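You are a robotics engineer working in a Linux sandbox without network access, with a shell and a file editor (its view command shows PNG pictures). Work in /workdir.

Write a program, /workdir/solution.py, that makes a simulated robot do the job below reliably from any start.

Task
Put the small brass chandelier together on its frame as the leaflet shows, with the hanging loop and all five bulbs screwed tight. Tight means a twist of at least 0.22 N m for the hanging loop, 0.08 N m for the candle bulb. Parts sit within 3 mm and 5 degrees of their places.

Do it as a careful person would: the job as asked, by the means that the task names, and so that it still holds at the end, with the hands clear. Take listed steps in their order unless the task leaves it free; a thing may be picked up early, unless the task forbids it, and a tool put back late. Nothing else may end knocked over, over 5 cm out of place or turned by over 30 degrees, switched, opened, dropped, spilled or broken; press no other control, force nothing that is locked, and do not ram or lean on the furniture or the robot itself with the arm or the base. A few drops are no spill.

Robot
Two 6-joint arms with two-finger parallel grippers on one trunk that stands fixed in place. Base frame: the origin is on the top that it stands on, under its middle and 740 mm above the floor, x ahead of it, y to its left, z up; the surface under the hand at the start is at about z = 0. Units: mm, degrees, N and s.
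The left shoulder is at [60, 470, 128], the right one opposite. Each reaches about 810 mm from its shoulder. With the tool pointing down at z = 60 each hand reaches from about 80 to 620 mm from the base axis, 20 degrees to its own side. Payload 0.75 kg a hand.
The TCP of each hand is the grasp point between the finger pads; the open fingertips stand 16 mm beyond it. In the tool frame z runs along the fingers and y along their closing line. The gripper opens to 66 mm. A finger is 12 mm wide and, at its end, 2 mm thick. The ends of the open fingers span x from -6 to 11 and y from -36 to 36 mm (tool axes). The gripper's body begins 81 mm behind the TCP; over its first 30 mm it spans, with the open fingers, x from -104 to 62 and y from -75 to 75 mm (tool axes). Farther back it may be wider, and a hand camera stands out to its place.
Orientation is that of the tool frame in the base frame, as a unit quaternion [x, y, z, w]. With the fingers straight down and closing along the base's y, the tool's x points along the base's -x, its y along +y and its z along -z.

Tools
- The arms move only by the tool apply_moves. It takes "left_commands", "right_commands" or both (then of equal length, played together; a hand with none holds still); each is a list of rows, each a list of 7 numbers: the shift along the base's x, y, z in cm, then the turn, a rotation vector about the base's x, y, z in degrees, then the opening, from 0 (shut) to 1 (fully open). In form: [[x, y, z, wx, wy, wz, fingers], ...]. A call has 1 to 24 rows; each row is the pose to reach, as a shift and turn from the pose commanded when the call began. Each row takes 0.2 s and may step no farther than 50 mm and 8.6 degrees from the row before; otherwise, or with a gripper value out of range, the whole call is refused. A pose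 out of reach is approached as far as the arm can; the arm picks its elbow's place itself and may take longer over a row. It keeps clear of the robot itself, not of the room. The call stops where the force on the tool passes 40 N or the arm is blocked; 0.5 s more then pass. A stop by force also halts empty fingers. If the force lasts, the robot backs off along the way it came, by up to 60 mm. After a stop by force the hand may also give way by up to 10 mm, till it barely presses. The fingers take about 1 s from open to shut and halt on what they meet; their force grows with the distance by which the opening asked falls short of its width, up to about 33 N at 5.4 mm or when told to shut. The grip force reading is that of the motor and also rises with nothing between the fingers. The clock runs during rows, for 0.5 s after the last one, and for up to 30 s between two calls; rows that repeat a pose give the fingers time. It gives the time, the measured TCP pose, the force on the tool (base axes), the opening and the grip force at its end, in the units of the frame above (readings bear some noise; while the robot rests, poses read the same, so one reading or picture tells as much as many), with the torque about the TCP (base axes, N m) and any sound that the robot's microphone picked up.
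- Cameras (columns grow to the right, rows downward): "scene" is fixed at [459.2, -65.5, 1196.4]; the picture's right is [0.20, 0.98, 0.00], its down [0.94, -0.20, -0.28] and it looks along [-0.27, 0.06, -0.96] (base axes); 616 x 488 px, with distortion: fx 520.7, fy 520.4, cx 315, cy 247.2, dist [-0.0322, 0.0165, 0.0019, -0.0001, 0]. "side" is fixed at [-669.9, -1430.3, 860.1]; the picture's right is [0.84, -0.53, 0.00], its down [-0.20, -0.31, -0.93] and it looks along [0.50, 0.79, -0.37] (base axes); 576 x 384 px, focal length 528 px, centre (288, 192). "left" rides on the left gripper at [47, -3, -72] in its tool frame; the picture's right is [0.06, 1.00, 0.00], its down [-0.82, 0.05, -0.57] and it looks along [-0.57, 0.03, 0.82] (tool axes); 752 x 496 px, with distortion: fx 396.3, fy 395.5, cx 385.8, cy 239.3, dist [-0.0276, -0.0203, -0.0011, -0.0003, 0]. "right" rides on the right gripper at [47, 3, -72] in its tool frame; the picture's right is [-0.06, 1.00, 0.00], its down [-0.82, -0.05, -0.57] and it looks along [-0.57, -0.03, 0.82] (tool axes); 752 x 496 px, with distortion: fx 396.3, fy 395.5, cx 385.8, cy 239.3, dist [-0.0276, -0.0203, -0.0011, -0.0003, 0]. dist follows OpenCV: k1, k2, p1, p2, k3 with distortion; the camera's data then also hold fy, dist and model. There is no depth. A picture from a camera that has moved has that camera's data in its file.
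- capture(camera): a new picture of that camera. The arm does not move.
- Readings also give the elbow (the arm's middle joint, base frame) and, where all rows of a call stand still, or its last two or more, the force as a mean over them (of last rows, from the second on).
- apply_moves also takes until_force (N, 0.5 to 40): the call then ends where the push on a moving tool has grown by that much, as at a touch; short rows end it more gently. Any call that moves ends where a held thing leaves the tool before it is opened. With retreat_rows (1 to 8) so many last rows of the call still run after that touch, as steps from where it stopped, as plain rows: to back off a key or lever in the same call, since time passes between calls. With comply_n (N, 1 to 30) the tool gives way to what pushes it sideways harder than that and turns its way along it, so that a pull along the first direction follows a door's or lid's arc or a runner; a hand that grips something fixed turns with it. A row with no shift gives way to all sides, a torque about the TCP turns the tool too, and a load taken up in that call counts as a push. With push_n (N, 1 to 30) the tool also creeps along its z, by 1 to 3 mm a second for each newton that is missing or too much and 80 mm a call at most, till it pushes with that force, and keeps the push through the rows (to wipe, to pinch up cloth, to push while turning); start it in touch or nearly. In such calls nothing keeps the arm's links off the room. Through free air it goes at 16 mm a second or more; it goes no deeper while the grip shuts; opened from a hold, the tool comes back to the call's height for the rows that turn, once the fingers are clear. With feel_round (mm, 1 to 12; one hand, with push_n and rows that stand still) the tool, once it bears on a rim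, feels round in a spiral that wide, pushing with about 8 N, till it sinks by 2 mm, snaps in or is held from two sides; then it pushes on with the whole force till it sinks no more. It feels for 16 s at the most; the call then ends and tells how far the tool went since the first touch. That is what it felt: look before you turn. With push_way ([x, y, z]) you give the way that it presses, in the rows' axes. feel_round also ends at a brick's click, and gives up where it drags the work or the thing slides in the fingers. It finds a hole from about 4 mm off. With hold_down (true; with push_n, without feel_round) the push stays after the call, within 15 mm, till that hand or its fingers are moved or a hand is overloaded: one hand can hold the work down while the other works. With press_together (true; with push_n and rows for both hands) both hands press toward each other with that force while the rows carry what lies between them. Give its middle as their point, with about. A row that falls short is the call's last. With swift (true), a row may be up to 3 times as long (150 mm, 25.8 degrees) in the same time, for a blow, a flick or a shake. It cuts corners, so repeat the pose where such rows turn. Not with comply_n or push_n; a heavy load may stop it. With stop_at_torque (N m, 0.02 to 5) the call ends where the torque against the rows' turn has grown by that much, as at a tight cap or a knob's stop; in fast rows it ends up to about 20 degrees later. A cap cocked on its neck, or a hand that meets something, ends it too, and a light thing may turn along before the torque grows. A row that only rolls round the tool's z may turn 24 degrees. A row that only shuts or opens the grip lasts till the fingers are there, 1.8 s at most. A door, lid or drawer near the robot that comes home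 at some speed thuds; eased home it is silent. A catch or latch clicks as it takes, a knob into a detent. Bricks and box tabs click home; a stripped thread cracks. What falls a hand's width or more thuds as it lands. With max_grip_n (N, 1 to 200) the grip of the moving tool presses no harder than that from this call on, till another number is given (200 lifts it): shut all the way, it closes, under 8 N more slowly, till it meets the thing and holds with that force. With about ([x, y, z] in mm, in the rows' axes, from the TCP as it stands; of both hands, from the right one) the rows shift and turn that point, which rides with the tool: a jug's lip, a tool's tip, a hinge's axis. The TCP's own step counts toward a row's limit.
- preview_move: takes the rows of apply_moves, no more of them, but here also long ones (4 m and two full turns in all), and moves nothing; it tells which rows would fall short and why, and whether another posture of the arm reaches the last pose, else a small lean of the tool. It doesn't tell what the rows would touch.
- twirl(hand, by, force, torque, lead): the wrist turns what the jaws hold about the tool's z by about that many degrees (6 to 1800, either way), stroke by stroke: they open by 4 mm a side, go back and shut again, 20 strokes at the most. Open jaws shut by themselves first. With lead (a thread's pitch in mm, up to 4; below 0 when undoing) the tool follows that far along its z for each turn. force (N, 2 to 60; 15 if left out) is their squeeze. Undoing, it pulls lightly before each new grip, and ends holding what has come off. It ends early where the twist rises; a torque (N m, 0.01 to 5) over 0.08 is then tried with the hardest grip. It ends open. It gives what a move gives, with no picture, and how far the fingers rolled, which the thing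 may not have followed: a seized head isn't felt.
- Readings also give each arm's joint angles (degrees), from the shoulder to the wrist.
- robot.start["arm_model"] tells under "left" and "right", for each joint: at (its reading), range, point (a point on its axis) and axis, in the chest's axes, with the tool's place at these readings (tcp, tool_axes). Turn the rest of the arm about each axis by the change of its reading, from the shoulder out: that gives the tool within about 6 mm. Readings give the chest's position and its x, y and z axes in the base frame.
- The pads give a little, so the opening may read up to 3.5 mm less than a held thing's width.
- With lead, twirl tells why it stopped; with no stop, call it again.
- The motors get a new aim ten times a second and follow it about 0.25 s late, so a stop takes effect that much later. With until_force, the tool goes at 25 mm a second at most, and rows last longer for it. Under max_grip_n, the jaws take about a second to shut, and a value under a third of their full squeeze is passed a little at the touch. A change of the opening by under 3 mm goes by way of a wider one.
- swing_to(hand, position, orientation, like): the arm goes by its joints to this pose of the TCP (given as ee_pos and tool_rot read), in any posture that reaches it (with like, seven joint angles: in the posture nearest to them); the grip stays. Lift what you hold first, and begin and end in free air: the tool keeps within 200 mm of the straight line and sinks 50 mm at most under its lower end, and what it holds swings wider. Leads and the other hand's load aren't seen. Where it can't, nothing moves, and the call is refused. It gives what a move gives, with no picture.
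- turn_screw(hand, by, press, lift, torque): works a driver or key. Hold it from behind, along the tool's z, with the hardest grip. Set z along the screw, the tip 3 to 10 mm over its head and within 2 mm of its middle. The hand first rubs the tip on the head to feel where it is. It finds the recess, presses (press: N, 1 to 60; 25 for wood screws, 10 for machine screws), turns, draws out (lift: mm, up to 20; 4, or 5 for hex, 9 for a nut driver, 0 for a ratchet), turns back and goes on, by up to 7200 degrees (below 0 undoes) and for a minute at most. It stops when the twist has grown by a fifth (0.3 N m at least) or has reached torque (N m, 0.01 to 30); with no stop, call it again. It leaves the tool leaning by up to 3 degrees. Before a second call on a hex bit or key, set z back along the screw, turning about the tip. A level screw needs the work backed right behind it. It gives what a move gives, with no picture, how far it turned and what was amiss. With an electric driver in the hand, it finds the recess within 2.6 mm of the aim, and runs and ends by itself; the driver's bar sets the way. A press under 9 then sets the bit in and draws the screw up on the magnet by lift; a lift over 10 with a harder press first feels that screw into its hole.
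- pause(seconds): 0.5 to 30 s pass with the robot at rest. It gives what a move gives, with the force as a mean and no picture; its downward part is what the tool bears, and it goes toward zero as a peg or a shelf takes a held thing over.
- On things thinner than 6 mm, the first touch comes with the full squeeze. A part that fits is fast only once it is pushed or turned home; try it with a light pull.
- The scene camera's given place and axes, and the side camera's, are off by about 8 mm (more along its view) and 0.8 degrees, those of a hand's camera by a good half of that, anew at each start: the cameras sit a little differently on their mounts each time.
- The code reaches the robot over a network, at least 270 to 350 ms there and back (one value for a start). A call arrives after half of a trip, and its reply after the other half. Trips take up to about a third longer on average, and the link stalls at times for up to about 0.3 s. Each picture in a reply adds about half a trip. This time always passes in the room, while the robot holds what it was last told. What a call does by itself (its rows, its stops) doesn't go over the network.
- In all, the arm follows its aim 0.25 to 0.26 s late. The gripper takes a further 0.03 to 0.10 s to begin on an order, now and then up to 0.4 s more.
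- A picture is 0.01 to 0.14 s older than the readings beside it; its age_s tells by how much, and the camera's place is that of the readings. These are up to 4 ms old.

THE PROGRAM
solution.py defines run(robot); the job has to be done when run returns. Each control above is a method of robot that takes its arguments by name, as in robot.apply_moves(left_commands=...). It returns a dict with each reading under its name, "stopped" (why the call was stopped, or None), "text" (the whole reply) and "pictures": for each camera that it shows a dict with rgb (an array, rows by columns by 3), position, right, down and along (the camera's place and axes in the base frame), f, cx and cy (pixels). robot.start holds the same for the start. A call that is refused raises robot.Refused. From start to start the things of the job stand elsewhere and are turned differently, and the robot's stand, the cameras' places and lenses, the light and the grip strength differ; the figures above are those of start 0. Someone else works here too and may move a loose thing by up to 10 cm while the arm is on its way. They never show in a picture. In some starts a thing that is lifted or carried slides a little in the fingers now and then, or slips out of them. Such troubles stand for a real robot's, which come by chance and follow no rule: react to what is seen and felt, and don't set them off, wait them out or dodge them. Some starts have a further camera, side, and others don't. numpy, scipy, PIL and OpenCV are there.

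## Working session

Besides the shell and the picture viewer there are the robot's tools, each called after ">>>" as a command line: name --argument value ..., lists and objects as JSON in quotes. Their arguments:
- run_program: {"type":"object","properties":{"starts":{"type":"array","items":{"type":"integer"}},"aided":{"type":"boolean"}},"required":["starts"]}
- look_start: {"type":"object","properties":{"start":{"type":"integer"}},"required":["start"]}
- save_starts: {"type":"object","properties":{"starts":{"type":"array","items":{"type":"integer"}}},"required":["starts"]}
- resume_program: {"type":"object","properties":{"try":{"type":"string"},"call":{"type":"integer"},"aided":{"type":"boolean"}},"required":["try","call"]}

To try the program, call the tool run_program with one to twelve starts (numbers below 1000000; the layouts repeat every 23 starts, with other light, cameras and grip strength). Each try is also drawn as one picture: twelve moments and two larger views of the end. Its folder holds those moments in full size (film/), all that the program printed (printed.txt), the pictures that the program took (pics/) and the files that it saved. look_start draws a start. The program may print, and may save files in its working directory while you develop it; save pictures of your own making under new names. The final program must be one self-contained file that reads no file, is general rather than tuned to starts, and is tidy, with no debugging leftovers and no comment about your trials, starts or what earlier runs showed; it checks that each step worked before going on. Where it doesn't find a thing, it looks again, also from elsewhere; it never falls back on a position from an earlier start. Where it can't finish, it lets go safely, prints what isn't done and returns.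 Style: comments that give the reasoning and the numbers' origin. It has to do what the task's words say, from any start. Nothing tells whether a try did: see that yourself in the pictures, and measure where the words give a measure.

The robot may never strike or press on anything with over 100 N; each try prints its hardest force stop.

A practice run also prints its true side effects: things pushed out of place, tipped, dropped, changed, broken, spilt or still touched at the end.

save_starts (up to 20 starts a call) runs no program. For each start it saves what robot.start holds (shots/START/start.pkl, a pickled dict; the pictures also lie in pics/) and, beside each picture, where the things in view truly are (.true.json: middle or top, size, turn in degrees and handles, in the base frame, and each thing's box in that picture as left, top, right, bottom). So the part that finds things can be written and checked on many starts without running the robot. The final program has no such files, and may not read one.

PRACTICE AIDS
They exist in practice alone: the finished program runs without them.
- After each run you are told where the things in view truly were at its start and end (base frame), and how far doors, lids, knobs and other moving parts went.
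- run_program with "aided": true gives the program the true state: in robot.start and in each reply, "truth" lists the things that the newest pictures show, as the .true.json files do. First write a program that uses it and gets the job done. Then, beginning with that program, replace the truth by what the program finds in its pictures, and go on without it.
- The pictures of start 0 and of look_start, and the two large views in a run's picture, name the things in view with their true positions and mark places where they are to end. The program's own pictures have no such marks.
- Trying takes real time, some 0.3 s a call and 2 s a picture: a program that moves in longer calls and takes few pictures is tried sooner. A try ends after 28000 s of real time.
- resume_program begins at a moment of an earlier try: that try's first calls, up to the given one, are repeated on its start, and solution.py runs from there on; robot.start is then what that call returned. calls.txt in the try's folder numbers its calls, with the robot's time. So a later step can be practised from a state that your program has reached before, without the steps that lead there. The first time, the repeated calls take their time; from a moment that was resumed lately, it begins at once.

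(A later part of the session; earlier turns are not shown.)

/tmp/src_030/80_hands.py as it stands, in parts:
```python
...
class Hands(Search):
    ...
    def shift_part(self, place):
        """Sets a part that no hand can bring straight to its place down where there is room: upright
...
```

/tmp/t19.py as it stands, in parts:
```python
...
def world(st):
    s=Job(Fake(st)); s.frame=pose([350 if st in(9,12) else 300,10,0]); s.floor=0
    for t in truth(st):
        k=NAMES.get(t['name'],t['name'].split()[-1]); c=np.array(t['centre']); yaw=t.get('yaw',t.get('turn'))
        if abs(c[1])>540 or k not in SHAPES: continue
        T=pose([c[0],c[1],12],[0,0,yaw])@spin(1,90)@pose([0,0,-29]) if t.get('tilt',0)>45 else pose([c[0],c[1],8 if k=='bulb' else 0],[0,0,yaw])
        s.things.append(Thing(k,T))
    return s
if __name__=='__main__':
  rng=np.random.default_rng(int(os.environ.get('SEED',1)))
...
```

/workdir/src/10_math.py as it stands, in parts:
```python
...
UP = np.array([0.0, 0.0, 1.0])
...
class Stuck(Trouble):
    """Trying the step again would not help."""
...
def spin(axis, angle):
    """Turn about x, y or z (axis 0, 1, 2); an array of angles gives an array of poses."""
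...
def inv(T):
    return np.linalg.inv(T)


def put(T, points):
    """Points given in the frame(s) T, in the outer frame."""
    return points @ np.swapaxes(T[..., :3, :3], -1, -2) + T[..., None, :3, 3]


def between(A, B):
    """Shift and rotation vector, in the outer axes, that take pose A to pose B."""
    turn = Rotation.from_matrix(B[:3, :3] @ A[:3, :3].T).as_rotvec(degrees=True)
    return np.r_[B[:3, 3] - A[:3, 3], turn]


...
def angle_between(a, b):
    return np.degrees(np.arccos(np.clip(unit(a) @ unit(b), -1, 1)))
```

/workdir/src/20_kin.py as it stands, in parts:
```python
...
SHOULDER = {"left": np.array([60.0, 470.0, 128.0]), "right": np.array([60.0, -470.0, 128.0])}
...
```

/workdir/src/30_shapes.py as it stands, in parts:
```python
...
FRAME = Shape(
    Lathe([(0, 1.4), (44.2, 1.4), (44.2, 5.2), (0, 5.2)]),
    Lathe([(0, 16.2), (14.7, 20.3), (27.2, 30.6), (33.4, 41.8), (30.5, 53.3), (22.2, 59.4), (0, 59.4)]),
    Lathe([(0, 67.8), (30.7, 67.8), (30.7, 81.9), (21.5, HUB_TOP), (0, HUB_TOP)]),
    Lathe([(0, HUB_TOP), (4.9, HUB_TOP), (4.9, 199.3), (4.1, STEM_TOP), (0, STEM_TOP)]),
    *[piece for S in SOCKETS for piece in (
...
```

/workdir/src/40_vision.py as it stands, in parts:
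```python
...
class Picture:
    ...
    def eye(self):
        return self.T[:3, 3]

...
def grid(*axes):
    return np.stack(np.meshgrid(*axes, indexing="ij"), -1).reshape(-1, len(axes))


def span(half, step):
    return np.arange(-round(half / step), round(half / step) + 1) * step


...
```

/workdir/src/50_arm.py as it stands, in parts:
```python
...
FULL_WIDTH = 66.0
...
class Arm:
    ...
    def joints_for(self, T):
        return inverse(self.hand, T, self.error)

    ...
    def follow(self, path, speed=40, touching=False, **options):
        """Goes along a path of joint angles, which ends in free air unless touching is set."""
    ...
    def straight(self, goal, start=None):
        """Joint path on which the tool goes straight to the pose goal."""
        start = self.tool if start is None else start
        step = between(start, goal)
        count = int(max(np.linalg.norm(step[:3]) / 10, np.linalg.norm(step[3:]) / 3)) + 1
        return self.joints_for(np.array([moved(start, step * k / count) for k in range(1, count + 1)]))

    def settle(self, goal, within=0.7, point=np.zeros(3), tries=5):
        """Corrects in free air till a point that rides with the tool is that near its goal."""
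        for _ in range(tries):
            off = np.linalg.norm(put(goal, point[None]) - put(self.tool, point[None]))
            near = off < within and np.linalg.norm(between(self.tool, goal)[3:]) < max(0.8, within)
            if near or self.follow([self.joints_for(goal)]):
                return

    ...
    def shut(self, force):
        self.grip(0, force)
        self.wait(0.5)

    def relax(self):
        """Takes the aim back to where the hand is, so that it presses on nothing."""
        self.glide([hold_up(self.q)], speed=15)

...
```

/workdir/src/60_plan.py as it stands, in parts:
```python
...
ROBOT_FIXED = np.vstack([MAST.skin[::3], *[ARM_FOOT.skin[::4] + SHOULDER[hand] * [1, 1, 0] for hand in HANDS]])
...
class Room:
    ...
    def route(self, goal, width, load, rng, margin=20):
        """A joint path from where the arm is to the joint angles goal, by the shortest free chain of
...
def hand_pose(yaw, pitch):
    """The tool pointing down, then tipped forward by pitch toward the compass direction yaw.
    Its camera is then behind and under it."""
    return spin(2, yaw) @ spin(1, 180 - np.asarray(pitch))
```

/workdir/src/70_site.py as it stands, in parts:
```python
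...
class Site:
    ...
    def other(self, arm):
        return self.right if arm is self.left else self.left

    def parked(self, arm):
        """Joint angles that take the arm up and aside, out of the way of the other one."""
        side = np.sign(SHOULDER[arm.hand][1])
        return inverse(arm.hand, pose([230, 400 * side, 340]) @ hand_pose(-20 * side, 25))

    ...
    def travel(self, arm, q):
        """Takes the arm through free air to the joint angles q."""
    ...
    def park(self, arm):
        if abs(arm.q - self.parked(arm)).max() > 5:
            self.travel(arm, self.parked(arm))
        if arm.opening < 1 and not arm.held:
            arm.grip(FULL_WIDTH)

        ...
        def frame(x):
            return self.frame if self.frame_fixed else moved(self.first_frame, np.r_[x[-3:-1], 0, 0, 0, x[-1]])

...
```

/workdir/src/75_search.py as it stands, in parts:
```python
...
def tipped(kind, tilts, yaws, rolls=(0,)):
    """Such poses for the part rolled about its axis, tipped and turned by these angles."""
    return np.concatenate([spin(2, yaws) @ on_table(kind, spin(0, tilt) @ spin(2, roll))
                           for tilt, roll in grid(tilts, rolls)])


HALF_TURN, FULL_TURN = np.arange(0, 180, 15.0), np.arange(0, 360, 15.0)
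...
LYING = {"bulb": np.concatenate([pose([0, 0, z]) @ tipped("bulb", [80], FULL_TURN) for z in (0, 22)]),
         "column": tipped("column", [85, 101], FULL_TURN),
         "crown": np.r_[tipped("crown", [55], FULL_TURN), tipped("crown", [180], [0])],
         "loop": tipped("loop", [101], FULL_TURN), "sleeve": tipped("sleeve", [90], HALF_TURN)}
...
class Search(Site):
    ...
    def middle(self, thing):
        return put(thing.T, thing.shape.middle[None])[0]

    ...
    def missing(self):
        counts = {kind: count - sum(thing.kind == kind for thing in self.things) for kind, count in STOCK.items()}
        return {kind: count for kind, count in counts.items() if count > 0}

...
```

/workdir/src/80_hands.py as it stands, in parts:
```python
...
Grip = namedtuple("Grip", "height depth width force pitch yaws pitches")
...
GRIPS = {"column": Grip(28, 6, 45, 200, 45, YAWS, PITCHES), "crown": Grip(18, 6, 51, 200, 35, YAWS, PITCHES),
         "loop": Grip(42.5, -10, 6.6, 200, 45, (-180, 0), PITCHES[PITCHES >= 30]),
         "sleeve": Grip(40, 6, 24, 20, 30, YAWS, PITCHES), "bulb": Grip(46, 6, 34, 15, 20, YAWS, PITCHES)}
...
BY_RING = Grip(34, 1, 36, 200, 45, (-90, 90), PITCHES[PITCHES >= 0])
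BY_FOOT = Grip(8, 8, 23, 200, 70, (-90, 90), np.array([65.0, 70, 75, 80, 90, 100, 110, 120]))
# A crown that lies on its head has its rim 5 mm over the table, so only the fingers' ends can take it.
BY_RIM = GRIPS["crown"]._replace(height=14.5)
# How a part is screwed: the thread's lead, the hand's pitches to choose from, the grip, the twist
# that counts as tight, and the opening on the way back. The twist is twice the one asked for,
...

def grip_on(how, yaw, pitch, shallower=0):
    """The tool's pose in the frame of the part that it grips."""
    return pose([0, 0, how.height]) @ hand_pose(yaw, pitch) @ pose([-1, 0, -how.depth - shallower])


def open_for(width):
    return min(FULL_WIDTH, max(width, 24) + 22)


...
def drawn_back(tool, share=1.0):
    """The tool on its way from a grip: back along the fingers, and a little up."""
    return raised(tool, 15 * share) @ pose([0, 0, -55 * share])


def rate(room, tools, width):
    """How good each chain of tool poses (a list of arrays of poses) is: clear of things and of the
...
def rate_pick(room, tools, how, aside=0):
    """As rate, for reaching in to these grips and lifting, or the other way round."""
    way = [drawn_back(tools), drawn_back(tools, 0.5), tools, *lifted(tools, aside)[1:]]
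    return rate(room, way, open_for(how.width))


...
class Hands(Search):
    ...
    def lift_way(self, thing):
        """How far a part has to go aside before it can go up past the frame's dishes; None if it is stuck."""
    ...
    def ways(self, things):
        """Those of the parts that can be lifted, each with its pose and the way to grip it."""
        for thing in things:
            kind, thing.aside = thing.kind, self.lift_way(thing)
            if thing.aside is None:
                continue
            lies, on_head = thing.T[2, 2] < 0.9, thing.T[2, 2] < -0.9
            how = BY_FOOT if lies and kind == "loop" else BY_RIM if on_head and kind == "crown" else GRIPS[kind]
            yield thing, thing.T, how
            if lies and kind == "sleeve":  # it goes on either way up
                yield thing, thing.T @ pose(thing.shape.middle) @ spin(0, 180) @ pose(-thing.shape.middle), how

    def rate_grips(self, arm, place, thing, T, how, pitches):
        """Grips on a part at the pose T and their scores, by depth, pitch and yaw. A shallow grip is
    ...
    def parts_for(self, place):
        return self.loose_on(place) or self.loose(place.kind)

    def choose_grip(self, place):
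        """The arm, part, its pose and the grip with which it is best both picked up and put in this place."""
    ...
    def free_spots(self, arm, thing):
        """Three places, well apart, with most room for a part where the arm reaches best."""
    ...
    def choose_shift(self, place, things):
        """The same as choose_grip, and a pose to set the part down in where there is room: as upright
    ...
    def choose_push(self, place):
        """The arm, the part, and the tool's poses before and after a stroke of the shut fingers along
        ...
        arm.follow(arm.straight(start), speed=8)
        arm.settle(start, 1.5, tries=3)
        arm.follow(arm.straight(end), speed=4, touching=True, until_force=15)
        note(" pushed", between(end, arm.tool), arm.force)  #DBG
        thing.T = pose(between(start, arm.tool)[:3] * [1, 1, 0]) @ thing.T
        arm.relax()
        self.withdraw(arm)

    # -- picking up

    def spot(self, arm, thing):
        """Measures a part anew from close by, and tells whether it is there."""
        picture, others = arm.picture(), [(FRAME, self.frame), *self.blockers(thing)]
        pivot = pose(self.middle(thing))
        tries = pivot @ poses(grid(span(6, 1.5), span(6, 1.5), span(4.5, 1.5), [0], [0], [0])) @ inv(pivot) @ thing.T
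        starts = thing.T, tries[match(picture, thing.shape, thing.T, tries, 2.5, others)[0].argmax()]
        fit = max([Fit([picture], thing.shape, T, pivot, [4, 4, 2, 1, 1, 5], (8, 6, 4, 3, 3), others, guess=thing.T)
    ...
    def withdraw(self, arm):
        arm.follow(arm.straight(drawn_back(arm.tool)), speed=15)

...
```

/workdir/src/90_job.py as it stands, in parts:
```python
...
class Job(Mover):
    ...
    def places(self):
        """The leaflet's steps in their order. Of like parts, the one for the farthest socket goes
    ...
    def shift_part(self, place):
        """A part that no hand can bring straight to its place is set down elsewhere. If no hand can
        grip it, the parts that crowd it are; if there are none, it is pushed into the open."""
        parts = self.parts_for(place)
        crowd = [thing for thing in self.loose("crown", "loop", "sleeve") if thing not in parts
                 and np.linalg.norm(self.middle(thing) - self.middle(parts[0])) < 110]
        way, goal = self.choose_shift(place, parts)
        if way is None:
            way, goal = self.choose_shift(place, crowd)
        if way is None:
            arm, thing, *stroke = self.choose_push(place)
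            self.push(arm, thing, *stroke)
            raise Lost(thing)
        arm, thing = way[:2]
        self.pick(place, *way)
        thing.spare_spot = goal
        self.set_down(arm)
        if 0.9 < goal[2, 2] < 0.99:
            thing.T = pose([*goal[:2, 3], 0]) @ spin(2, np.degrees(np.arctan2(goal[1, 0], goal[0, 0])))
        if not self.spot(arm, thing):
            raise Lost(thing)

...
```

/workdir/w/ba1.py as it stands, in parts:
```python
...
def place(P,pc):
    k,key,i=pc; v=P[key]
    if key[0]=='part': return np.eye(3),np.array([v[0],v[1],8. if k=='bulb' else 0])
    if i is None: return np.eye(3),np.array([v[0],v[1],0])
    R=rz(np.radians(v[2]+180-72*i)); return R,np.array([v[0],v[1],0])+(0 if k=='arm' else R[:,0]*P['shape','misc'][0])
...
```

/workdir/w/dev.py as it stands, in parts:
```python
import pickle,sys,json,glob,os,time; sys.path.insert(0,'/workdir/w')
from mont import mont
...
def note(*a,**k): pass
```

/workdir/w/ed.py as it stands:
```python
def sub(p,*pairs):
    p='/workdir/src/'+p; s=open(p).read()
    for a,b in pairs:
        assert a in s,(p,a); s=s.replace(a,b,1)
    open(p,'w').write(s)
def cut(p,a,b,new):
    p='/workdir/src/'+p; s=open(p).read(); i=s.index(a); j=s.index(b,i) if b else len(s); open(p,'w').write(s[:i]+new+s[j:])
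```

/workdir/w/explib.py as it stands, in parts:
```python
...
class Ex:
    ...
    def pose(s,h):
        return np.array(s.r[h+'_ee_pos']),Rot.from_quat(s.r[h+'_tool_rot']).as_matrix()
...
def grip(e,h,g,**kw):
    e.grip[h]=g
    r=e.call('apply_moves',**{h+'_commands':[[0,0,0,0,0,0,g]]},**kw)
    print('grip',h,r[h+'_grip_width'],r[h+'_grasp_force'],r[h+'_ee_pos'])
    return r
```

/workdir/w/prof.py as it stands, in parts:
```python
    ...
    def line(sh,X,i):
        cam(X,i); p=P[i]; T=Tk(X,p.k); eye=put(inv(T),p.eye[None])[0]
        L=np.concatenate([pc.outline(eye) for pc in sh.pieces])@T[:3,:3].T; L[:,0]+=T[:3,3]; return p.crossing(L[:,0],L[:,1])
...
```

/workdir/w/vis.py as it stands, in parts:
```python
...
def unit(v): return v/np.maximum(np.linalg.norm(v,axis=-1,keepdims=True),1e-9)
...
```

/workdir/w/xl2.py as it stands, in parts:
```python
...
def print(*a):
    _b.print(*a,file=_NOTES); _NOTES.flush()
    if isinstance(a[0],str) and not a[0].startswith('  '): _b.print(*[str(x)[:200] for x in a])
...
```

```bash
cd /workdir; cat src/50_arm.py; sed -n 1,110p src/70_site.py
```

```text
# -------------------------------------------------------------------- arms

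# Friction lets each joint trail its aim by about this much (degrees). The aim is set that far ahead.
PLAY = np.array([0.11, 0.55, 0.42, 0.11, 0.16, 0.12])
FULL_WIDTH = 66.0
# How far each error of an arm may be from zero: foot shift and lean, joint zeros, camera shift and turn.
ERROR_SPREAD = np.array([5, 5, 5, 0.4, 0.4, 0.7, 0.7, 0.7, 2, 2, 3, 4.5, 4.5, 4.5, 0.45, 0.45, 0.45])


def hold_up(q):
    """The aim at which the soft joints rest at q under the arm's weight (fitted to aims and readings)."""
    upper, fore, roll, bend = np.radians([q[..., 1] + 11, q[..., 1] + q[..., 2], q[..., 3], q[..., 4]])
    sin, cos, none = np.sin, np.cos, 0 * upper
    sag = [none, 0.75 * sin(upper) + 0.5 * sin(fore), 0.5 * sin(fore), -0.55 * sin(fore) * sin(roll) * sin(bend),
           0.3 * (sin(fore) * cos(roll) * cos(bend) + cos(fore) * sin(bend)), none]
    return q - np.stack(sag, -1)


class Arm:
    """One arm. Its readings are off by up to a centimetre and some degrees, but in a fixed way;
    error holds what is known of that, and all poses here are the true ones."""

    def __init__(self, robot, hand):
        self.robot, self.hand = robot, hand
        self.error = NO_ERROR
        self.opening = 1.0
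        self.held = None
        self.wary = False  # it has met something unknown on its last way
        self.take(robot.start)
        self.aim = hold_up(self.q)
        self.mount = inv(self.reading) @ camera_pose(robot.start["pictures"][hand])
        self.view = self.develop(robot.start["pictures"][hand])  # tells what the open fingers leave free

    def take(self, reply):
        self.reply = reply
        self.reading = read_pose(self.hand, reply)
        # The pose is read more finely than the joints, but tells them only away from a straight elbow or wrist.
        coarse, fine = read_joints(self.hand, reply), inverse(self.hand, self.reading)
        self.q = fine if abs(fine - coarse).max() < 0.5 else coarse
        self.width = reply[self.hand + "_grip_width"]
        self.force = np.array(reply.get(self.hand + "_mean force", reply[self.hand + "_wrist_force"]))
        self.moment = np.array(reply[self.hand + "_moment"])

    def true(self, q, error):
        """Turns a pose as read at the joint angles q into the true one."""
        return forward(self.hand, q, error) @ inv(forward(self.hand, q))

    @property
    def tool(self):
        return self.true(self.q, self.error) @ self.reading

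    def lens(self, error):
        """The camera's true pose in the tool frame."""
        return moved(self.mount, error[11:])

    def joints_for(self, T):
        return inverse(self.hand, T, self.error)

    def send(self, aims, **options):
        """Takes the joints' aim through these values, one a row. Returns why it stopped, or None."""
        for first in range(0, len(aims), 24):
            before, self.aim = self.aim, aims[first:first + 24][-1]
            start, *targets = forward(self.hand, np.array([before, *aims[first:first + 24]]))
            steps = [between(start, T) for T in targets]
            rows = [[*map(float, step[:3] / 10), *map(float, step[3:]), float(self.opening)] for step in steps]
            try:
                self.take(self.robot.apply_moves(**{self.hand + "_commands": rows}, **options))
            except self.robot.Refused as refusal:
                self.aim = before
                raise Trouble(f"a move of the {self.hand} arm was refused: {refusal}")
            stopped = self.reply["stopped"] or ("out of reach" if "out of reach" in self.reply["text"] else None)
            if stopped:
                self.aim = hold_up(self.q)
                self.wait(1)  # fingers that have lost their part need that long to show it
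            if self.held:
                self.held.T = self.tool @ self.held.in_hand
                if self.width < 1:
                    thing, self.held = self.held, None
                    raise Lost(thing)
            if stopped:
                return stopped

    def wait(self, seconds):
        self.take(self.robot.pause(seconds=seconds))

    def glide(self, aims, speed=40, **options):
        """Takes the aim along a chain of values, at most speed mm and 8 degrees a row."""
        chain = [self.aim]
        for aim in aims:
            chain += list(np.linspace(chain[-1], aim, int(abs(aim - chain[-1]).max() / 0.1) + 2)[1:])
        T = forward(self.hand, np.array(chain))
        cost = np.maximum(np.linalg.norm(np.diff(T[:, :3, 3], axis=0), axis=1) / speed,
                          np.linalg.norm(np.diff(T[:, :3, :3], axis=0), axis=(1, 2)) / (2 ** 0.5 * np.radians(8)))
        cost = np.r_[0, np.cumsum(cost)]
        rows = np.searchsorted(cost, np.linspace(0, cost[-1], int(cost[-1]) + 2)[1:-1])
        return self.send([chain[k] for k in rows] + [chain[-1]] * 2, **options)

    def follow(self, path, speed=40, touching=False, **options):
        """Goes along a path of joint angles, which ends in free air unless touching is set."""
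        lead, aims = np.clip(self.aim - hold_up(self.q), -PLAY, PLAY), []
        for a, b in zip([self.q, *path], path):
            lead = lead + (PLAY * np.sign(b - a) - lead) * np.clip(abs(b - a) / 0.2 - 0.3, 0, 1)
            aims.append(hold_up(b) + lead)
        stopped = self.glide(aims, speed, **options)
        if not touching:
            # A free joint rests within its play of the aim; any more is an error of the reckoned aim.
            self.aim = hold_up(self.q) + np.clip(self.aim - hold_up(self.q), -PLAY, PLAY)
        return stopped

    def straight(self, goal, start=None):
        """Joint path on which the tool goes straight to the pose goal."""
        start = self.tool if start is None else start
        step = between(start, goal)
        count = int(max(np.linalg.norm(step[:3]) / 10, np.linalg.norm(step[3:]) / 3)) + 1
        return self.joints_for(np.array([moved(start, step * k / count) for k in range(1, count + 1)]))

    def settle(self, goal, within=0.7, point=np.zeros(3), tries=5):
        """Corrects in free air till a point that rides with the tool is that near its goal."""
        for _ in range(tries):
            off = np.linalg.norm(put(goal, point[None]) - put(self.tool, point[None]))
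            near = off < within and np.linalg.norm(between(self.tool, goal)[3:]) < max(0.8, within)
            if near or self.follow([self.joints_for(goal)]):
                return

    def grip(self, width, force=200):
        """Sets the fingers to a width; 0 shuts them, with at most the given force."""
        self.opening = min(1.0, width / FULL_WIDTH)
        self.send([self.aim], max_grip_n=force)

    def shut(self, force):
        self.grip(0, force)
        self.wait(0.5)

    def relax(self):
        """Takes the aim back to where the hand is, so that it presses on nothing."""
        self.glide([hold_up(self.q)], speed=15)

    def feel_round(self):
        """Presses down, and spirals outward if the held part bears on a rim."""
        self.send([self.aim] * 2, push_n=6, feel_round=4, push_way=[0, 0, -1])
        self.aim = hold_up(self.q)

    def picture(self):
        shot = self.robot.capture(camera=self.hand)["pictures"][self.hand]
        return self.develop(shot)

    def develop(self, shot):
        """A picture of the hand's camera, with its true pose and without the fingers."""
        picture = Picture(shot)
        picture.arm, picture.q, picture.reading = self, self.q, self.reading
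        picture.T = self.camera(picture, self.error)
        for side in (-1, 1):
            corners = (FINGER + [0, self.width / 2, 0]) * [1, side, 1]
            picture.blank(put(picture.T @ inv(self.lens(self.error)), corners), 4)
        return picture

    def camera(self, picture, error):
        return self.true(picture.q, error) @ picture.reading @ self.lens(error)


# ------------------------------------------------------------ the workplace

class Thing:
    def __init__(self, kind, T):
        self.kind, self.shape, self.T = kind, SHAPES[kind], T
        self.place = None  # the place on the frame that it is on
        self.aside = self.how = self.grip = self.in_hand = self.spare_spot = None  # set when it is picked up


class Site:
    """What is known of the workplace, and the ways of looking at it and moving about in it."""

    def __init__(self, robot):
        self.robot = robot
        self.rng = np.random.default_rng(0)
        self.left, self.right = self.arms = [Arm(robot, hand) for hand in HANDS]
        self.frame = self.first_frame = None
        self.frame_fixed = False
        self.sightings = []
        self.things = []
        self.floor = 0.0

    # -- moving

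    def other(self, arm):
        return self.right if arm is self.left else self.left

    def parked(self, arm):
        """Joint angles that take the arm up and aside, out of the way of the other one."""
        side = np.sign(SHOULDER[arm.hand][1])
        return inverse(arm.hand, pose([230, 400 * side, 340]) @ hand_pose(-20 * side, 25))

    def room(self, arm, without=None, other_q=None):
        """The arm's surroundings but for one thing, with the other arm parked or at other_q."""
        clouds = [put(thing.T, thing.shape.skin) for thing in self.things if thing not in (arm.held, without)]
        if self.frame is not None:
            clouds.append(put(self.frame, FRAME.skin))
        other = self.other(arm)
        other_q = self.parked(other) if other_q is None else other_q
        return Room(arm, arm_balls(other, other_q[None], other.width), clouds, self.floor)

    def load(self, arm):
        return None if arm.held is None else put(arm.held.in_hand, arm.held.shape.skin[::12])

    def margin(self, arm):
        """The gap kept in free moves; wide while the arm's errors are little known."""
        return 20 if sum(picture.arm is arm for picture, _, _ in self.sightings) > 2 else 35

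    def travel(self, arm, q):
        """Takes the arm through free air to the joint angles q."""
        for _ in range(3):
            room = self.room(arm, other_q=self.other(arm).q)
            way = room.route(q, arm.width, self.load(arm), self.rng, self.margin(arm))
            stopped = arm.follow(way, speed=10 if arm.wary else 40)
            arm.wary = np.linalg.norm(arm.tool[:3, 3] - forward(arm.hand, q, arm.error)[:3, 3]) > 12
            if not arm.wary:
                return
            # The robot tells of a lost part only at the next move, which that cuts short.
            if stopped and stopped != "out of reach" and "left the tool" not in stopped:
                raise Trouble(f"the {arm.hand} arm was stopped: {stopped}")
        raise Trouble(f"the {arm.hand} arm does not get where it should")

    def park(self, arm):
        if abs(arm.q - self.parked(arm)).max() > 5:
            self.travel(arm, self.parked(arm))
        if arm.opening < 1 and not arm.held:
            arm.grip(FULL_WIDTH)

    def park_both(self):
        for arm in sorted(self.arms, key=lambda arm: -abs(arm.tool[1, 3])):
            self.park(arm)

    # -- finding the frame, and the arms' errors by it

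    def overviews(self):
        """Pictures of the table's middle, as many as are asked for: by the fixed cameras, then by each hand."""
        self.park_both()
        for camera in [name for name in ("scene", "side") if name in self.robot.start["pictures"]]:
            picture = Picture(self.robot.capture(camera=camera)["pictures"][camera])
            picture.robot = self.body()
            yield picture
        for arm, side in zip(self.arms, (1, -1)):
            self.travel(arm, arm.joints_for(pose([190, 150 * side, 360]) @ hand_pose(-50 * side, -5)))
            picture = arm.picture()
            picture.robot = self.body(arm)
            self.park(arm)
            yield picture

    def find_frame(self):
        """Tries the frame at every place within the arms' reach; it looks the same every 72 degrees.
        Returns the picture that shows it."""
        tile = poses(grid(span(48, 4), span(48, 4), [0], [0], [0], [0]))
        for picture in self.overviews():
            # A hand's camera is nearer and may be turned by some degrees, which shows as a lean of the frame.
            blur, lean, reaches = (1.2, 0.1, (4, 3, 3, 2)) if picture.arm is None else (2.5, 4, range(12, 1, -1))
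            found = []
            for x, y, yaw in grid([200, 300, 400, 500], span(100, 100), span(32, 8)):
                T = pose([x, y, 0], [0, 0, yaw])
                score = match(picture, FRAME, T, tile @ T, blur)[0]
                found.append((score.max(), tile[score.argmax()] @ T))
            T = max(found, key=lambda pair: pair[0])[1]
            fit = Fit([picture], FRAME, T, T, [10, 10, 4 * lean, lean, lean, 5], reaches)
            note("overview", fit.T[:3, 3], between(np.eye(4), fit.T)[3:], fit.seen, fit.share)  #DBG
            if fit.share > 0.55 and fit.hits > 80:
                self.frame = self.first_frame = pose([*fit.T[:2, 3], 0], [0, 0, between(np.eye(4), fit.T)[5]])
                return picture
        raise Trouble("the frame is not found")

    def blockers(self, but=None):
```

```bash
cd /workdir; cp -r src /tmp/src_043; cat w/ed.py; cat w/fake.py | head -60; cat w/dev.py | head -30
python3 - <<'E'
import sys; sys.path.insert(0,'/workdir/w')
from ed import *
sub('80_hands.py',("BY_FOOT = Grip(8, 8, 23,","BY_FOOT = Grip(8, 8, 25,"))
E
cat > /tmp/t60.py <<'E'
import sys; sys.path.insert(0,'/tmp')
from t19 import *
def case(st,idx,T,n=8):
    s=world(st); s.steps=PL=s.places(); pl=PL[idx]
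    for p in PL[:idx]:
        t=next(t for t in s.things if t.kind==p.kind and not t.place); t.place=p; p.thing=t; p.done=True; t.T=p.seat
    def pick(place,arm,thing,T,how,grip): thing.T=T; s.th=thing; log.append('s' if thing is th else 'c')
    def pb(arm):
        T=s.th.spare_spot; s.th.T=T
    def spot(arm,thing):
        T=thing.T
        if thing.kind=='crown' and 0<T[2,2]<.7: thing.T=pose([*T[:2,3],0])
        return True
    def push(arm,thing,start,end,*a):
        d=(end-start)[:3,3]; thing.T=pose(d-unit(d)*float(os.environ.get('SO',10)))@thing.T; log.append('p')
    log=[]; s.pick=pick; s.set_down=pb; s.spot=spot; s.push=push
    mine=[t for t in s.things if t.kind==pl.kind and not t.place]; th=mine[0]
    for t in mine[1:]: s.things.remove(t)
    th.T=T(s,th) if callable(T) else T
    if th.T is None: return None
    p0=s.middle(th); up=th.T[2,2]; t0=time.time()
    try:
        for k in range(n):
            if s.choose_grip(pl): r='ok'; break
            try: s.shift_part(pl)
            except Lost: pass
        else: r='LOOPS'
    except Trouble as e: r='STUCK'
    d=p0-s.frame[:3,3]
    print(f'{r:5} L{st} {pl.kind} up {up:.2f} at {p0[:2].round()} r {np.hypot(*d[:2]):.0f} a {np.degrees(np.arctan2(d[1],d[0])):.0f} {"".join(log)} end {s.middle(th)[:2].round()} {time.time()-t0:.0f}s',flush=True)
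    return r
def sampler(rng,where):
    def f(s,th):
        for _ in range(300):
            if where=='frame': a=np.radians(rng.uniform(20,200)); xy=s.frame[:2,3]+rng.uniform(60,190)*np.array([np.cos(a),np.sin(a)])
            elif where=='mast': a=np.radians(rng.uniform(-20,100)); xy=rng.uniform(65,120)*np.array([np.cos(a),np.sin(a)])
            elif where=='foot': a=np.radians(rng.uniform(-110,20)); xy=np.array([60,470])+rng.uniform(115,190)*np.array([np.cos(a),np.sin(a)])
            elif where=='far': xy=np.array([rng.uniform(450,600),rng.uniform(0,550)])
            else: xy=np.array([rng.uniform(60,520),rng.uniform(60,540)])
            L=LYING[th.kind]; U=L[rng.integers(len(L))]
            if th.kind=='crown': U=[U,np.eye(4),L[-1]][rng.integers(3)]
            T=pose([*xy,0])@U
            cl=np.vstack([put(t.T,t.shape.skin) for t in s.things if t is not th]+[put(s.frame,FRAME.skin),ROBOT_FIXED])
            leaf=next(t for t in s.things if t.kind=='leaflet'); q=put(inv(leaf.T),np.array([[*xy,0]]))[0]
            if abs(q[0])<215 and abs(q[1])<100: continue
            if cKDTree(cl).query(put(T,th.shape.skin[::3]))[0].min()>3: return T
    return f
if __name__=='__main__':
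    where,n=sys.argv[1],int(sys.argv[2]); 
    for idx in map(int,sys.argv[3:]):
        R=[]
        for i in range(n):
            rng=np.random.default_rng([int(os.environ.get('SEED',1)),idx,i])
            while 1:
                st=rng.integers(23)
                if not world(st).missing(): break
            print(i,end=' '); R.append(case(st,idx,sampler(rng,where)))
        print('==',where,idx,R.count('ok'),'of',len(R))
E
export OMP_NUM_THREADS=1; ls shots | head -30; (V=0 timeout 560 python3 /tmp/t60.py frame 12 1 > /tmp/o1.txt 2>&1 & V=0 timeout 560 python3 /tmp/t60.py frame 12 2 > /tmp/o2.txt 2>&1; wait); cat /tmp/o1.txt /tmp/o2.txt
```

```text
def sub(p,*pairs):
    p='/workdir/src/'+p; s=open(p).read()
    for a,b in pairs:
        assert a in s,(p,a); s=s.replace(a,b,1)
    open(p,'w').write(s)
def cut(p,a,b,new):
    p='/workdir/src/'+p; s=open(p).read(); i=s.index(a); j=s.index(b,i) if b else len(s); open(p,'w').write(s[:i]+new+s[j:])
# kinematic stand-in for the robot, to catch plain bugs offline
from dev import *
class Fake:
    class Refused(Exception): pass
    def __init__(s,start):
        s.start=pickle.load(open(f'/workdir/shots/{start}/start.pkl','rb')); s.r={k:v for k,v in s.start.items() if k!='pictures'}
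        s.T={h:read_pose(h,s.r) for h in HANDS}; s.mount={h:inv(s.T[h])@camera_pose(s.start['pictures'][h]) for h in HANDS}; s.n=0; s.rows=0; s.q={h:inverse(h,s.T[h]) for h in HANDS}; s.r['text']='time'
    def apply_moves(s,**kw):
        s.n+=1; s.r=dict(s.r)
        for h in HANDS:
            if h+'_commands' in kw:
                rows=np.array(kw[h+'_commands']); assert 1<=len(rows)<=24; s.rows+=len(rows)
                P=[s.T[h]]+[moved(s.T[h],r[:6]*[10,10,10,1,1,1]) for r in rows]
                for a,b in zip(P,P[1:]):
                    d=between(a,b); assert np.linalg.norm(d[:3])<50 and np.linalg.norm(d[3:])<8.6,d
                for U in P: a=inverse(h,U); s.q[h]=np.clip(s.q[h],a-PLAY*1.1,a+PLAY*1.1)
                s.T[h]=P[-1]; T=forward(h,s.q[h]); q=s.q[h]*([-1,1,1,-1,1,-1] if h=='left' else 1)
                s.r[h+'_ee_pos']=T[:3,3]; s.r[h+'_tool_rot']=Rotation.from_matrix(T[:3,:3]).as_quat(); s.r[h+'_joint angles']=np.insert(q,2,0); s.r[h+'_grip_width']=rows[-1,6]*66
        return s.r
    def pause(s,seconds): return s.r
    def capture(s,camera):
        p=dict(s.start['pictures'][camera])
        if camera in HANDS:
            C=forward(camera,s.q[camera])@s.mount[camera]; p.update(position=C[:3,3],right=C[:3,0],down=C[:3,1],along=C[:3,2])
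        return dict(pictures={camera:p},text='')
import pickle,sys,json,glob,os,time; sys.path.insert(0,'/workdir/w')
from mont import mont
for _f in sorted(glob.glob('/workdir/src/[0-9]*.py')): exec(compile(open(_f).read(),_f,'exec'))
np.set_printoptions(precision=2,suppress=True,linewidth=220)
def shot(f):
    d=json.load(open(f+'.json')); d['rgb']=cv2.imread(f+'.png')[...,::-1].copy(); return d
def draw(pic,rgb,items,s=1,gamma=.7,others=()):
    im=(255*(rgb[...,::-1]/255)**gamma).astype(np.uint8); im[pic.free<.5]=(im[pic.free<.5]*[1,.8,.8]+[50,0,0]).clip(0,255)
    im=cv2.resize(im,None,fx=s,fy=s,interpolation=cv2.INTER_CUBIC)
    for shape,T in items:
        X,t=pic.outline(shape,T,others,4)
        if not len(X): continue
        u,n=pic.crossing(X,t); k=(abs(u-300).max(1)<500); u=u[k]; n=n[k]
        if not len(u): continue
        d,st=pic.edges(u,n,3)
        for p,dd,ss in zip(u,d,st): cv2.circle(im,tuple(np.round(((p+.5)*s-.5)*16).astype(int)),14,(0,255,0) if abs(dd)<1.2 and ss>3 else (0,0,255),-1,cv2.LINE_AA,4)
    return im
def truth(start):
    T={}
    for f in glob.glob(f'/workdir/shots/{start%23}/pics/*.true.json'):
        for x in json.load(open(f))['things']: T[(x['name'],tuple(x['centre']))]=x
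    return list(T.values())
NAMES={'brass column':'column','brass crown':'crown','candle sleeve':'sleeve','candle bulb':'bulb','hanging loop':'loop'}
def note(*a,**k): pass
0
1
10
1000
1003
11
111
12
13
14
15
16
17
18
19
2
20
20019
21
22
23
3
32
4
42
5
500019
55
6
65
0 ok    L11 crown up 1.00 at [219. 106.] r 126 a 130  end [219. 106.] 2s
1 ok    L8 crown up 1.00 at [226. 125.] r 137 a 123  end [226. 125.] 2s
2 LOOPS L22 crown up -1.00 at [352. 120.] r 121 a 65 ssssssss end [210. 240.] 34s
3 STUCK L21 crown up -1.00 at [225. -12.] r 78 a -163  end [225. -12.] 4s
4 ok    L21 crown up 0.57 at [214. 162.] r 175 a 120  end [214. 162.] 1s
5 ok    L2 crown up 1.00 at [385. 157.] r 170 a 60  end [385. 157.] 1s
6 ok    L17 crown up -1.00 at [240. 186.] r 186 a 109 ss end [306. 310.] 7s
7 ok    L11 crown up 1.00 at [161.  94.] r 163 a 149  end [161.  94.] 2s
8 ok    L5 crown up 0.57 at [340. 114.] r 112 a 69  end [340. 114.] 2s
9 STUCK L22 crown up 0.57 at [200.  40.] r 105 a 163  end [200.  40.] 5s
10 STUCK L9 crown up 1.00 at [276.  27.] r 76 a 167  end [276.  27.] 5s
11 STUCK L12 crown up 0.57 at [407.  59.] r 75 a 40  end [407.  59.] 1s
== frame 1 7 of 12
0 STUCK L14 loop up -0.19 at [285. 124.] r 115 a 98 cc end [285. 124.] 7s
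1 STUCK L14 loop up -0.19 at [432.  92.] r 155 a 32  end [432.  92.] 2s
2 ok    L17 loop up -0.19 at [275. 188.] r 180 a 98 s end [300. 360.] 1s
3 STUCK L22 loop up -0.19 at [397.  91.] r 126 a 40  end [397.  91.] 2s
4 STUCK L11 loop up -0.19 at [215.   7.] r 85 a -178  end [215.   7.] 3s
5 STUCK L4 loop up -0.19 at [218.  70.] r 102 a 144 c end [218.  70.] 5s
6 STUCK L4 loop up -0.19 at [231. 106.] r 118 a 126 cp end [231.  66.] 7s
7 ok    L22 loop up -0.19 at [287. 176.] r 166 a 95 s end [210. 240.] 1s
8 STUCK L10 loop up -0.19 at [376. 101.] r 119 a 50 p end [347.  73.] 4s
9 STUCK L3 loop up -0.19 at [219. 108.] r 127 a 129 p end [219.  68.] 5s
10 STUCK L2 loop up -0.19 at [421.  84.] r 141 a 31  end [421.  84.] 2s
11 ok    L15 loop up -0.19 at [354. 152.] r 152 a 69 s end [150. 120.] 1s
== frame 2 3 of 12
```

```bash
cd /workdir; cat src/10_math.py | sed -n 1,95p; grep -n "choose_push\|self.push\|choose_shift\|on_table\|tipped(" src/*.py | cut -c1-160
```

```text
"""Puts the small brass chandelier together: column, crown and hanging loop on the frame's stem,
then a sleeve and a bulb on each of its five sockets.

The frame is found first. As its shape is known, it also serves as the gauge by which the errors of
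the arms' readings and of the hands' cameras are learnt. Each part is found by its outline, gripped
so that one hand can both pick it up and put it on, measured in the fingers, lowered by sight and
feel, screwed down if it has a thread, and looked at once more before the next step begins. A part
that has been moved or has slipped is sought again and picked up as it lies.
"""
import copy
from collections import namedtuple

import numpy as np
import cv2
from scipy.optimize import least_squares
from scipy.sparse.csgraph import dijkstra
from scipy.spatial import ConvexHull, cKDTree
from scipy.spatial.transform import Rotation

HANDS = ("left", "right")
UP = np.array([0.0, 0.0, 1.0])


class Trouble(Exception):
    """A step did not work out."""


class Stuck(Trouble):
    """Trying the step again would not help."""


class Lost(Trouble):
    """A part is not where it was thought to be."""

    def __init__(self, thing):
        super().__init__(f"the {thing.kind} is not where it was")
        self.thing = thing


# ---------------------------------------------------------------- geometry
# Lengths are in mm and angles in degrees. A pose is a 4 x 4 matrix.

def unit(v):
    return v / np.maximum(np.linalg.norm(v, axis=-1, keepdims=True), 1e-9)


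def pose(at=(0, 0, 0), turn=(0, 0, 0)):
    """Pose from a place and a rotation vector."""
    T = np.eye(4)
    T[:3, :3] = cv2.Rodrigues(np.radians(np.asarray(turn, float)))[0]
    T[:3, 3] = at
    return T


def spin(axis, angle):
    """Turn about x, y or z (axis 0, 1, 2); an array of angles gives an array of poses."""
    angle = np.radians(angle)
    T = np.zeros(np.shape(angle) + (4, 4))
    i, j = (axis + 1) % 3, (axis + 2) % 3
    T[..., axis, axis] = T[..., 3, 3] = 1
    T[..., i, i] = T[..., j, j] = np.cos(angle)
    T[..., j, i] = np.sin(angle)
    T[..., i, j] = -np.sin(angle)
    return T


def inv(T):
    return np.linalg.inv(T)


def put(T, points):
    """Points given in the frame(s) T, in the outer frame."""
    return points @ np.swapaxes(T[..., :3, :3], -1, -2) + T[..., None, :3, 3]


def between(A, B):
    """Shift and rotation vector, in the outer axes, that take pose A to pose B."""
    turn = Rotation.from_matrix(B[:3, :3] @ A[:3, :3].T).as_rotvec(degrees=True)
    return np.r_[B[:3, 3] - A[:3, 3], turn]


def moved(T, step):
    """The pose T after such a shift and turn."""
    out = pose(turn=step[3:]) @ T
    out[:3, 3] = T[:3, 3] + step[:3]
    return out


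def angle_between(a, b):
    return np.degrees(np.arccos(np.clip(unit(a) @ unit(b), -1, 1)))

src/75_search.py:12:def on_table(kind, T):
src/75_search.py:18:def tipped(kind, tilts, yaws, rolls=(0,)):
src/75_search.py:20:    return np.concatenate([spin(2, yaws) @ on_table(kind, spin(0, tilt) @ spin(2, roll))
src/75_search.py:28:LYING = {"bulb": np.concatenate([pose([0, 0, z]) @ tipped("bulb", [80], FULL_TURN) for z in (0, 22)]),
src/75_search.py:29:         "column": tipped("column", [85, 101], FULL_TURN),
src/75_search.py:30:         "crown": np.r_[tipped("crown", [55], FULL_TURN), tipped("crown", [180], [0])],
src/75_search.py:31:         "loop": tipped("loop", [101], FULL_TURN), "sleeve": tipped("sleeve", [90], HALF_TURN)}
src/75_search.py:33:LEANING = {kind: tipped(kind, HALF_TURN[1:], FULL_TURN, HALF_TURN[::2] if kind == "loop" else [0]) for kind in STOCK}
src/80_hands.py:263:    def choose_shift(self, place, things):
src/80_hands.py:276:                rests = tipped(thing.kind, tilts, FULL_TURN)
src/80_hands.py:278:                    rests = np.r_[rests, spin(2, FULL_TURN) @ on_table(thing.kind, T)]
src/80_hands.py:293:    def choose_push(self, place):
src/90_job.py:70:        way, goal = self.choose_shift(place, parts)
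src/90_job.py:72:            way, goal = self.choose_shift(place, crowd)
src/90_job.py:74:            arm, thing, *stroke = self.choose_push(place)
src/90_job.py:75:            self.push(arm, thing, *stroke)
```

```bash
cd /workdir; python3 - <<'E'
import sys; sys.path.insert(0,'/workdir/w')
from ed import *
cut('80_hands.py','    def choose_shift(self','    # -- picking up','''    def choose_shift(self, place, things):
        """The same as choose_grip, and a pose to set the part down in where there is room: as upright
        as the hand can turn it, and across the arm's line."""
        best, ways = (-50, None, None), list(self.ways(things))
        for arm in self.arms:
            for thing, T, how in ways + [(thing, T, BY_RING) for thing, T, how in ways if how is GRIPS["loop"]]:
                pitches = np.r_[-how.pitches, how.pitches] if thing.kind == "loop" else span(180, 10.0)
                grips, score = self.rate_grips(arm, place, thing, T, how, pitches)
                best_yaw = (score > -50) & (score.argmax(2)[..., None] == np.arange(len(how.yaws)))
                grips, score = grips[best_yaw], score[best_yaw]
                if not len(grips):
                    continue
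                # The part is tipped about the fingers' closing line, which so stays level.
                rolls = spin(2, -np.degrees(np.arctan2(grips[:, 1, 1], grips[:, 0, 1])))
                tilts = np.unique(np.outer(SET_DOWN_TILTS[thing.kind], [-1, 1]) % 360)
                rests = tipped(thing.kind, tilts, FULL_TURN)[:, None] @ rolls
                for spot in self.free_spots(arm, thing):
                    goals, across = pose(spot) @ rests, unit(np.cross(SHOULDER[arm.hand] - spot, UP))
                    upright = goals[..., 2, 2]
                    merit = 60 * (1 + upright * abs(upright)) + 15 * abs(goals[..., :3, 2] @ across)
                    if thing.kind == "loop":  # the wrist reaches its ring best if that stands across, too
                        merit += 20 * abs(goals[..., :3, 0] @ across) * upright
                    total = score + rate_pick(self.room(arm, thing), goals @ grips, how)
                    total = np.where(total > -50, total + merit, -99)
                    i, j = np.unravel_index(total.argmax(), total.shape)
                    if total[i, j] > best[0]:
                        best = total[i, j], (arm, thing, T, how, grips[j]), goals[i, j]
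        if best[1]: note("SHIFT", best[1][0].hand, best[1][2][:3, 3], "up", best[1][2][2, 2], "pitch", angle_between(best[1][4][:3, 2], -UP) * -np.sign(best[1][4][2, 0]), "to", best[2][:3, 3], best[2][:3, 2], best[0])  #DBG
        return best[1:]

    def choose_slide(self, place):
        """A stroke along the table that takes a part to where it has most room and is well in reach: the arm,
        the part, the fingers' opening, and the tool's poses before and after it. The fingers pinch
        the part anyhow at its thickest, which is surer, or they stay shut and push it from behind."""
        best = (-50, None)
        hands = hand_pose(*grid(FULL_TURN, span(70, 10)).T) @ pose([0, 0, -16])  # about the fingertips

        def rate_start(room, width, starts):
            score = rate(room, [drawn_back(starts), drawn_back(starts, 0.5), starts], width)
            return width, starts[score > 0], score[score > 0]

        for thing, arm in itertools.product(self.parts_for(place), self.arms):
            middle, skin = self.middle(thing), put(thing.T, thing.shape.skin[::10])
            room, full_room = self.room(arm, thing), self.room(arm)
            pinches = pose((thing.T @ [0, 0, grip_for(thing).height, 1])[:3]) @ hands @ pose([-1, 0, 5])
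            pinches = [rate_start(full_room, width, pinches) for width in (open_for(0), FULL_WIDTH)]
            for way in spin(2, FULL_TURN)[:, :3, 0]:
                gaps = room.tree.query(skin + way * np.arange(0, 125, 5)[:, None, None])[0].min(1)
                # Fingers that lean over the part would pin it to the table.
                behind = middle + way * (((skin - middle) @ way).min() - 15)
                pushes = pose([*behind[:2], skin[:, 2].min() + 7]) @ hands[hands[:, :3, 2] @ way > -0.5]
                holds = [rate_start(full_room, 0, pushes), *pinches]
                for (width, starts, score), length in itertools.product(holds, (40, 75, 120)):
                    if gaps[:length // 5 + 1].min() < min(gaps[0] - 1, 5) or not len(starts):
                        continue
                    stroke = way * (length if width else length + 10)
                    chain = [pose(stroke * share) @ starts for share in np.linspace(0, 1, length // 20 + 1)[1:]]
                    goal = middle + way * length
                    space = room.tree.query(goal + UP * [[0], [60]])[0].min()
                    reach = abs(np.linalg.norm((goal - SHOULDER[arm.hand])[:2]) - 310)
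                    score = np.minimum(score, rate(room, [*chain, drawn_back(chain[-1])], width))
                    score = np.where(score > 0, score + min(space, 100) - 0.1 * reach + 20 * (width > 0), -99)
                    if score.max() > best[0]:
                        best = score.max(), (arm, thing, width, starts[score.argmax()], chain[-1][score.argmax()])
        if best[1] is None:
            raise Stuck(f"neither hand gets at the {place.kind}")
        note("SLIDE", best[1][0].hand, self.middle(best[1][1]), "w", best[1][2], "from", best[1][3][:3, 3], "to", best[1][4][:3, 3], "z", best[1][3][:3, 2], "score", best[0])  #DBG
        return best[1]

    def slide(self, arm, thing, width, start, end):
        self.park(self.other(arm))
        arm.grip(width, 10)
        self.travel(arm, arm.joints_for(drawn_back(start)))
        arm.follow(arm.straight(start), speed=8)
        arm.settle(start, 1.5, tries=3)
        arm.shut(10)
        note(" pinched", between(start, arm.tool), arm.width)  #DBG
        arm.follow(arm.straight(end), speed=4, touching=True, until_force=15)
        note(" slid", between(end, arm.tool), arm.force, arm.width)  #DBG
        thing.T = pose(between(start, arm.tool)[:3] * [1, 1, 0]) @ thing.T
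        arm.relax()
        arm.grip(width, 10)
        self.withdraw(arm)

''')
sub('80_hands.py',('''            kind, thing.aside = thing.kind, self.lift_way(thing)
            if thing.aside is None:
                continue
            lies, on_head = thing.T[2, 2] < 0.9, thing.T[2, 2] < -0.9
            how = BY_FOOT if lies and kind == "loop" else BY_RIM if on_head and kind == "crown" else GRIPS[kind]
            yield thing, thing.T, how
            if lies and kind == "sleeve":  # it goes on either way up
''','''            how, thing.aside = grip_for(thing), self.lift_way(thing)
            if thing.aside is None:
                continue
            yield thing, thing.T, how
            if thing.kind == "sleeve" and thing.T[2, 2] < 0.9:  # it goes on either way up
'''),
('''def grip_on(how, yaw''','''def grip_for(thing):
    if thing.kind == "loop" and thing.T[2, 2] < 0.9:
        return BY_FOOT
    return BY_RIM if thing.kind == "crown" and thing.T[2, 2] < -0.9 else GRIPS[thing.kind]


def grip_on(how, yaw'''),
('''# How a part is screwed:''','''# How far a part may be tipped when it is set down. From 20 degrees the loop and the crown right
# themselves; a crown that lies on its head is first put on its side.
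SET_DOWN_TILTS = {"bulb": [80], "column": [0, 85, 101], "crown": [0, 20, 55, 75, 87, 180], "loop": [0, 20, 101],
                  "sleeve": [0, 90]}
# How a part is screwed:'''))
sub('90_job.py',("self.choose_push(place)\n            self.push(","self.choose_slide(place)\n            self.slide("),("it is pushed into the open","it is slid into the open"))
sub('10_math.py',("import copy\n","import copy\nimport itertools\n"))
E
python3 - <<'E'
s=open('/tmp/t60.py').read()
s=s.replace("""    def push(arm,thing,start,end,*a):
        d=(end-start)[:3,3]; thing.T=pose(d-unit(d)*float(os.environ.get('SO',10)))@thing.T; log.append('p')""","""    def route(arm,tool,w):
        arm.q=s.parked(arm)
        try: s.room(arm).route(arm.joints_for(drawn_back(tool)),w,None,s.rng)
        except Trouble: log.append('[noroute]')
    def push(arm,thing,w,start,end):
        route(arm,start,w)
        d=(end-start)[:3,3]; thing.T=pose(d-unit(d)*(0 if w else 10))@thing.T; log.append('d' if w else 'p')""").replace("s.push=push","s.slide=push").replace("def pick(place,arm,thing,T,how,grip): thing.T=T;","def pick(place,arm,thing,T,how,grip): route(arm,T@grip,66); thing.T=T;").replace("if s.choose_grip(pl): r='ok'; break","w=s.choose_grip(pl)\n            if w: route(w[0],w[2]@w[4],66); r='ok'; break")
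open('/tmp/t60.py','w').write(s)
E
export OMP_NUM_THREADS=1; (V=0 timeout 560 python3 /tmp/t60.py frame 16 1 > /tmp/o1.txt 2>&1 & V=0 timeout 560 python3 /tmp/t60.py frame 16 2 > /tmp/o2.txt 2>&1; wait); cat /tmp/o1.txt /tmp/o2.txt
```

```text
0 ok    L11 crown up 1.00 at [219. 106.] r 126 a 130  end [219. 106.] 2s
1 ok    L8 crown up 1.00 at [226. 125.] r 137 a 123  end [226. 125.] 2s
2 ok    L22 crown up -1.00 at [352. 120.] r 121 a 65 ss end [396. 340.] 4s
3 STUCK L21 crown up -1.00 at [225. -12.] r 78 a -163  end [225. -12.] 6s
4 ok    L21 crown up 0.57 at [214. 162.] r 175 a 120  end [214. 162.] 1s
5 ok    L2 crown up 1.00 at [385. 157.] r 170 a 60  end [385. 157.] 1s
6 ok    L17 crown up -1.00 at [240. 186.] r 186 a 109 s end [417. 379.] 3s
7 ok    L11 crown up 1.00 at [161.  94.] r 163 a 149  end [161.  94.] 2s
8 ok    L5 crown up 0.57 at [340. 114.] r 112 a 69  end [340. 114.] 2s
9 STUCK L22 crown up 0.57 at [200.  40.] r 105 a 163  end [200.  40.] 7s
10 STUCK L9 crown up 1.00 at [276.  27.] r 76 a 167  end [276.  27.] 8s
11 STUCK L12 crown up 0.57 at [407.  59.] r 75 a 40  end [407.  59.] 3s
12 ok    L10 crown up -1.00 at [189.  75.] r 129 a 150 ss end [336. 310.] 6s
13 ok    L8 crown up 0.57 at [370. 166.] r 171 a 66  end [370. 166.] 2s
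14 STUCK L8 crown up 1.00 at [227.   1.] r 74 a -173  end [227.   1.] 9s
15 ok    L5 crown up 0.57 at [238.  96.] r 106 a 126  end [238.  96.] 2s
== frame 1 11 of 16
0 STUCK L14 loop up -0.19 at [285. 124.] r 115 a 98 cc end [285. 124.] 7s
1 ok    L14 loop up -0.19 at [432.  92.] r 155 a 32 ds end [360. 330.] 4s
2 ok    L17 loop up -0.19 at [275. 188.] r 180 a 98 s end [300. 360.] 1s
3 STUCK L22 loop up -0.19 at [397.  91.] r 126 a 40  end [397.  91.] 3s
4 STUCK L11 loop up -0.19 at [215.   7.] r 85 a -178  end [215.   7.] 5s
5 STUCK L4 loop up -0.19 at [218.  70.] r 102 a 144 c end [218.  70.] 6s
6 STUCK L4 loop up -0.19 at [231. 106.] r 118 a 126 cp end [231.  66.] 11s
7 ok    L22 loop up -0.19 at [287. 176.] r 166 a 95 s end [210. 240.] 1s
8 ok    L10 loop up -0.19 at [376. 101.] r 119 a 50 ds end [ 60. 150.] 5s
9 STUCK L3 loop up -0.19 at [219. 108.] r 127 a 129 p end [219.  68.] 9s
10 STUCK L2 loop up -0.19 at [421.  84.] r 141 a 31  end [421.  84.] 3s
11 ok    L15 loop up -0.19 at [354. 152.] r 152 a 69 s end [150. 120.] 1s
12 ok    L22 loop up -0.19 at [373.  97.] r 114 a 50 dss end [210. 240.] 6s
13 ok    L16 loop up -0.19 at [207. 120.] r 144 a 130 cd end [ 91. 151.] 7s
14 ok    L4 loop up -0.19 at [373. 172.] r 177 a 66 s end [ 60. 150.] 1s
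15 ok    L10 loop up -0.19 at [187.  77.] r 132 a 149 cd end [102. 162.] 8s
== frame 2 9 of 16
```

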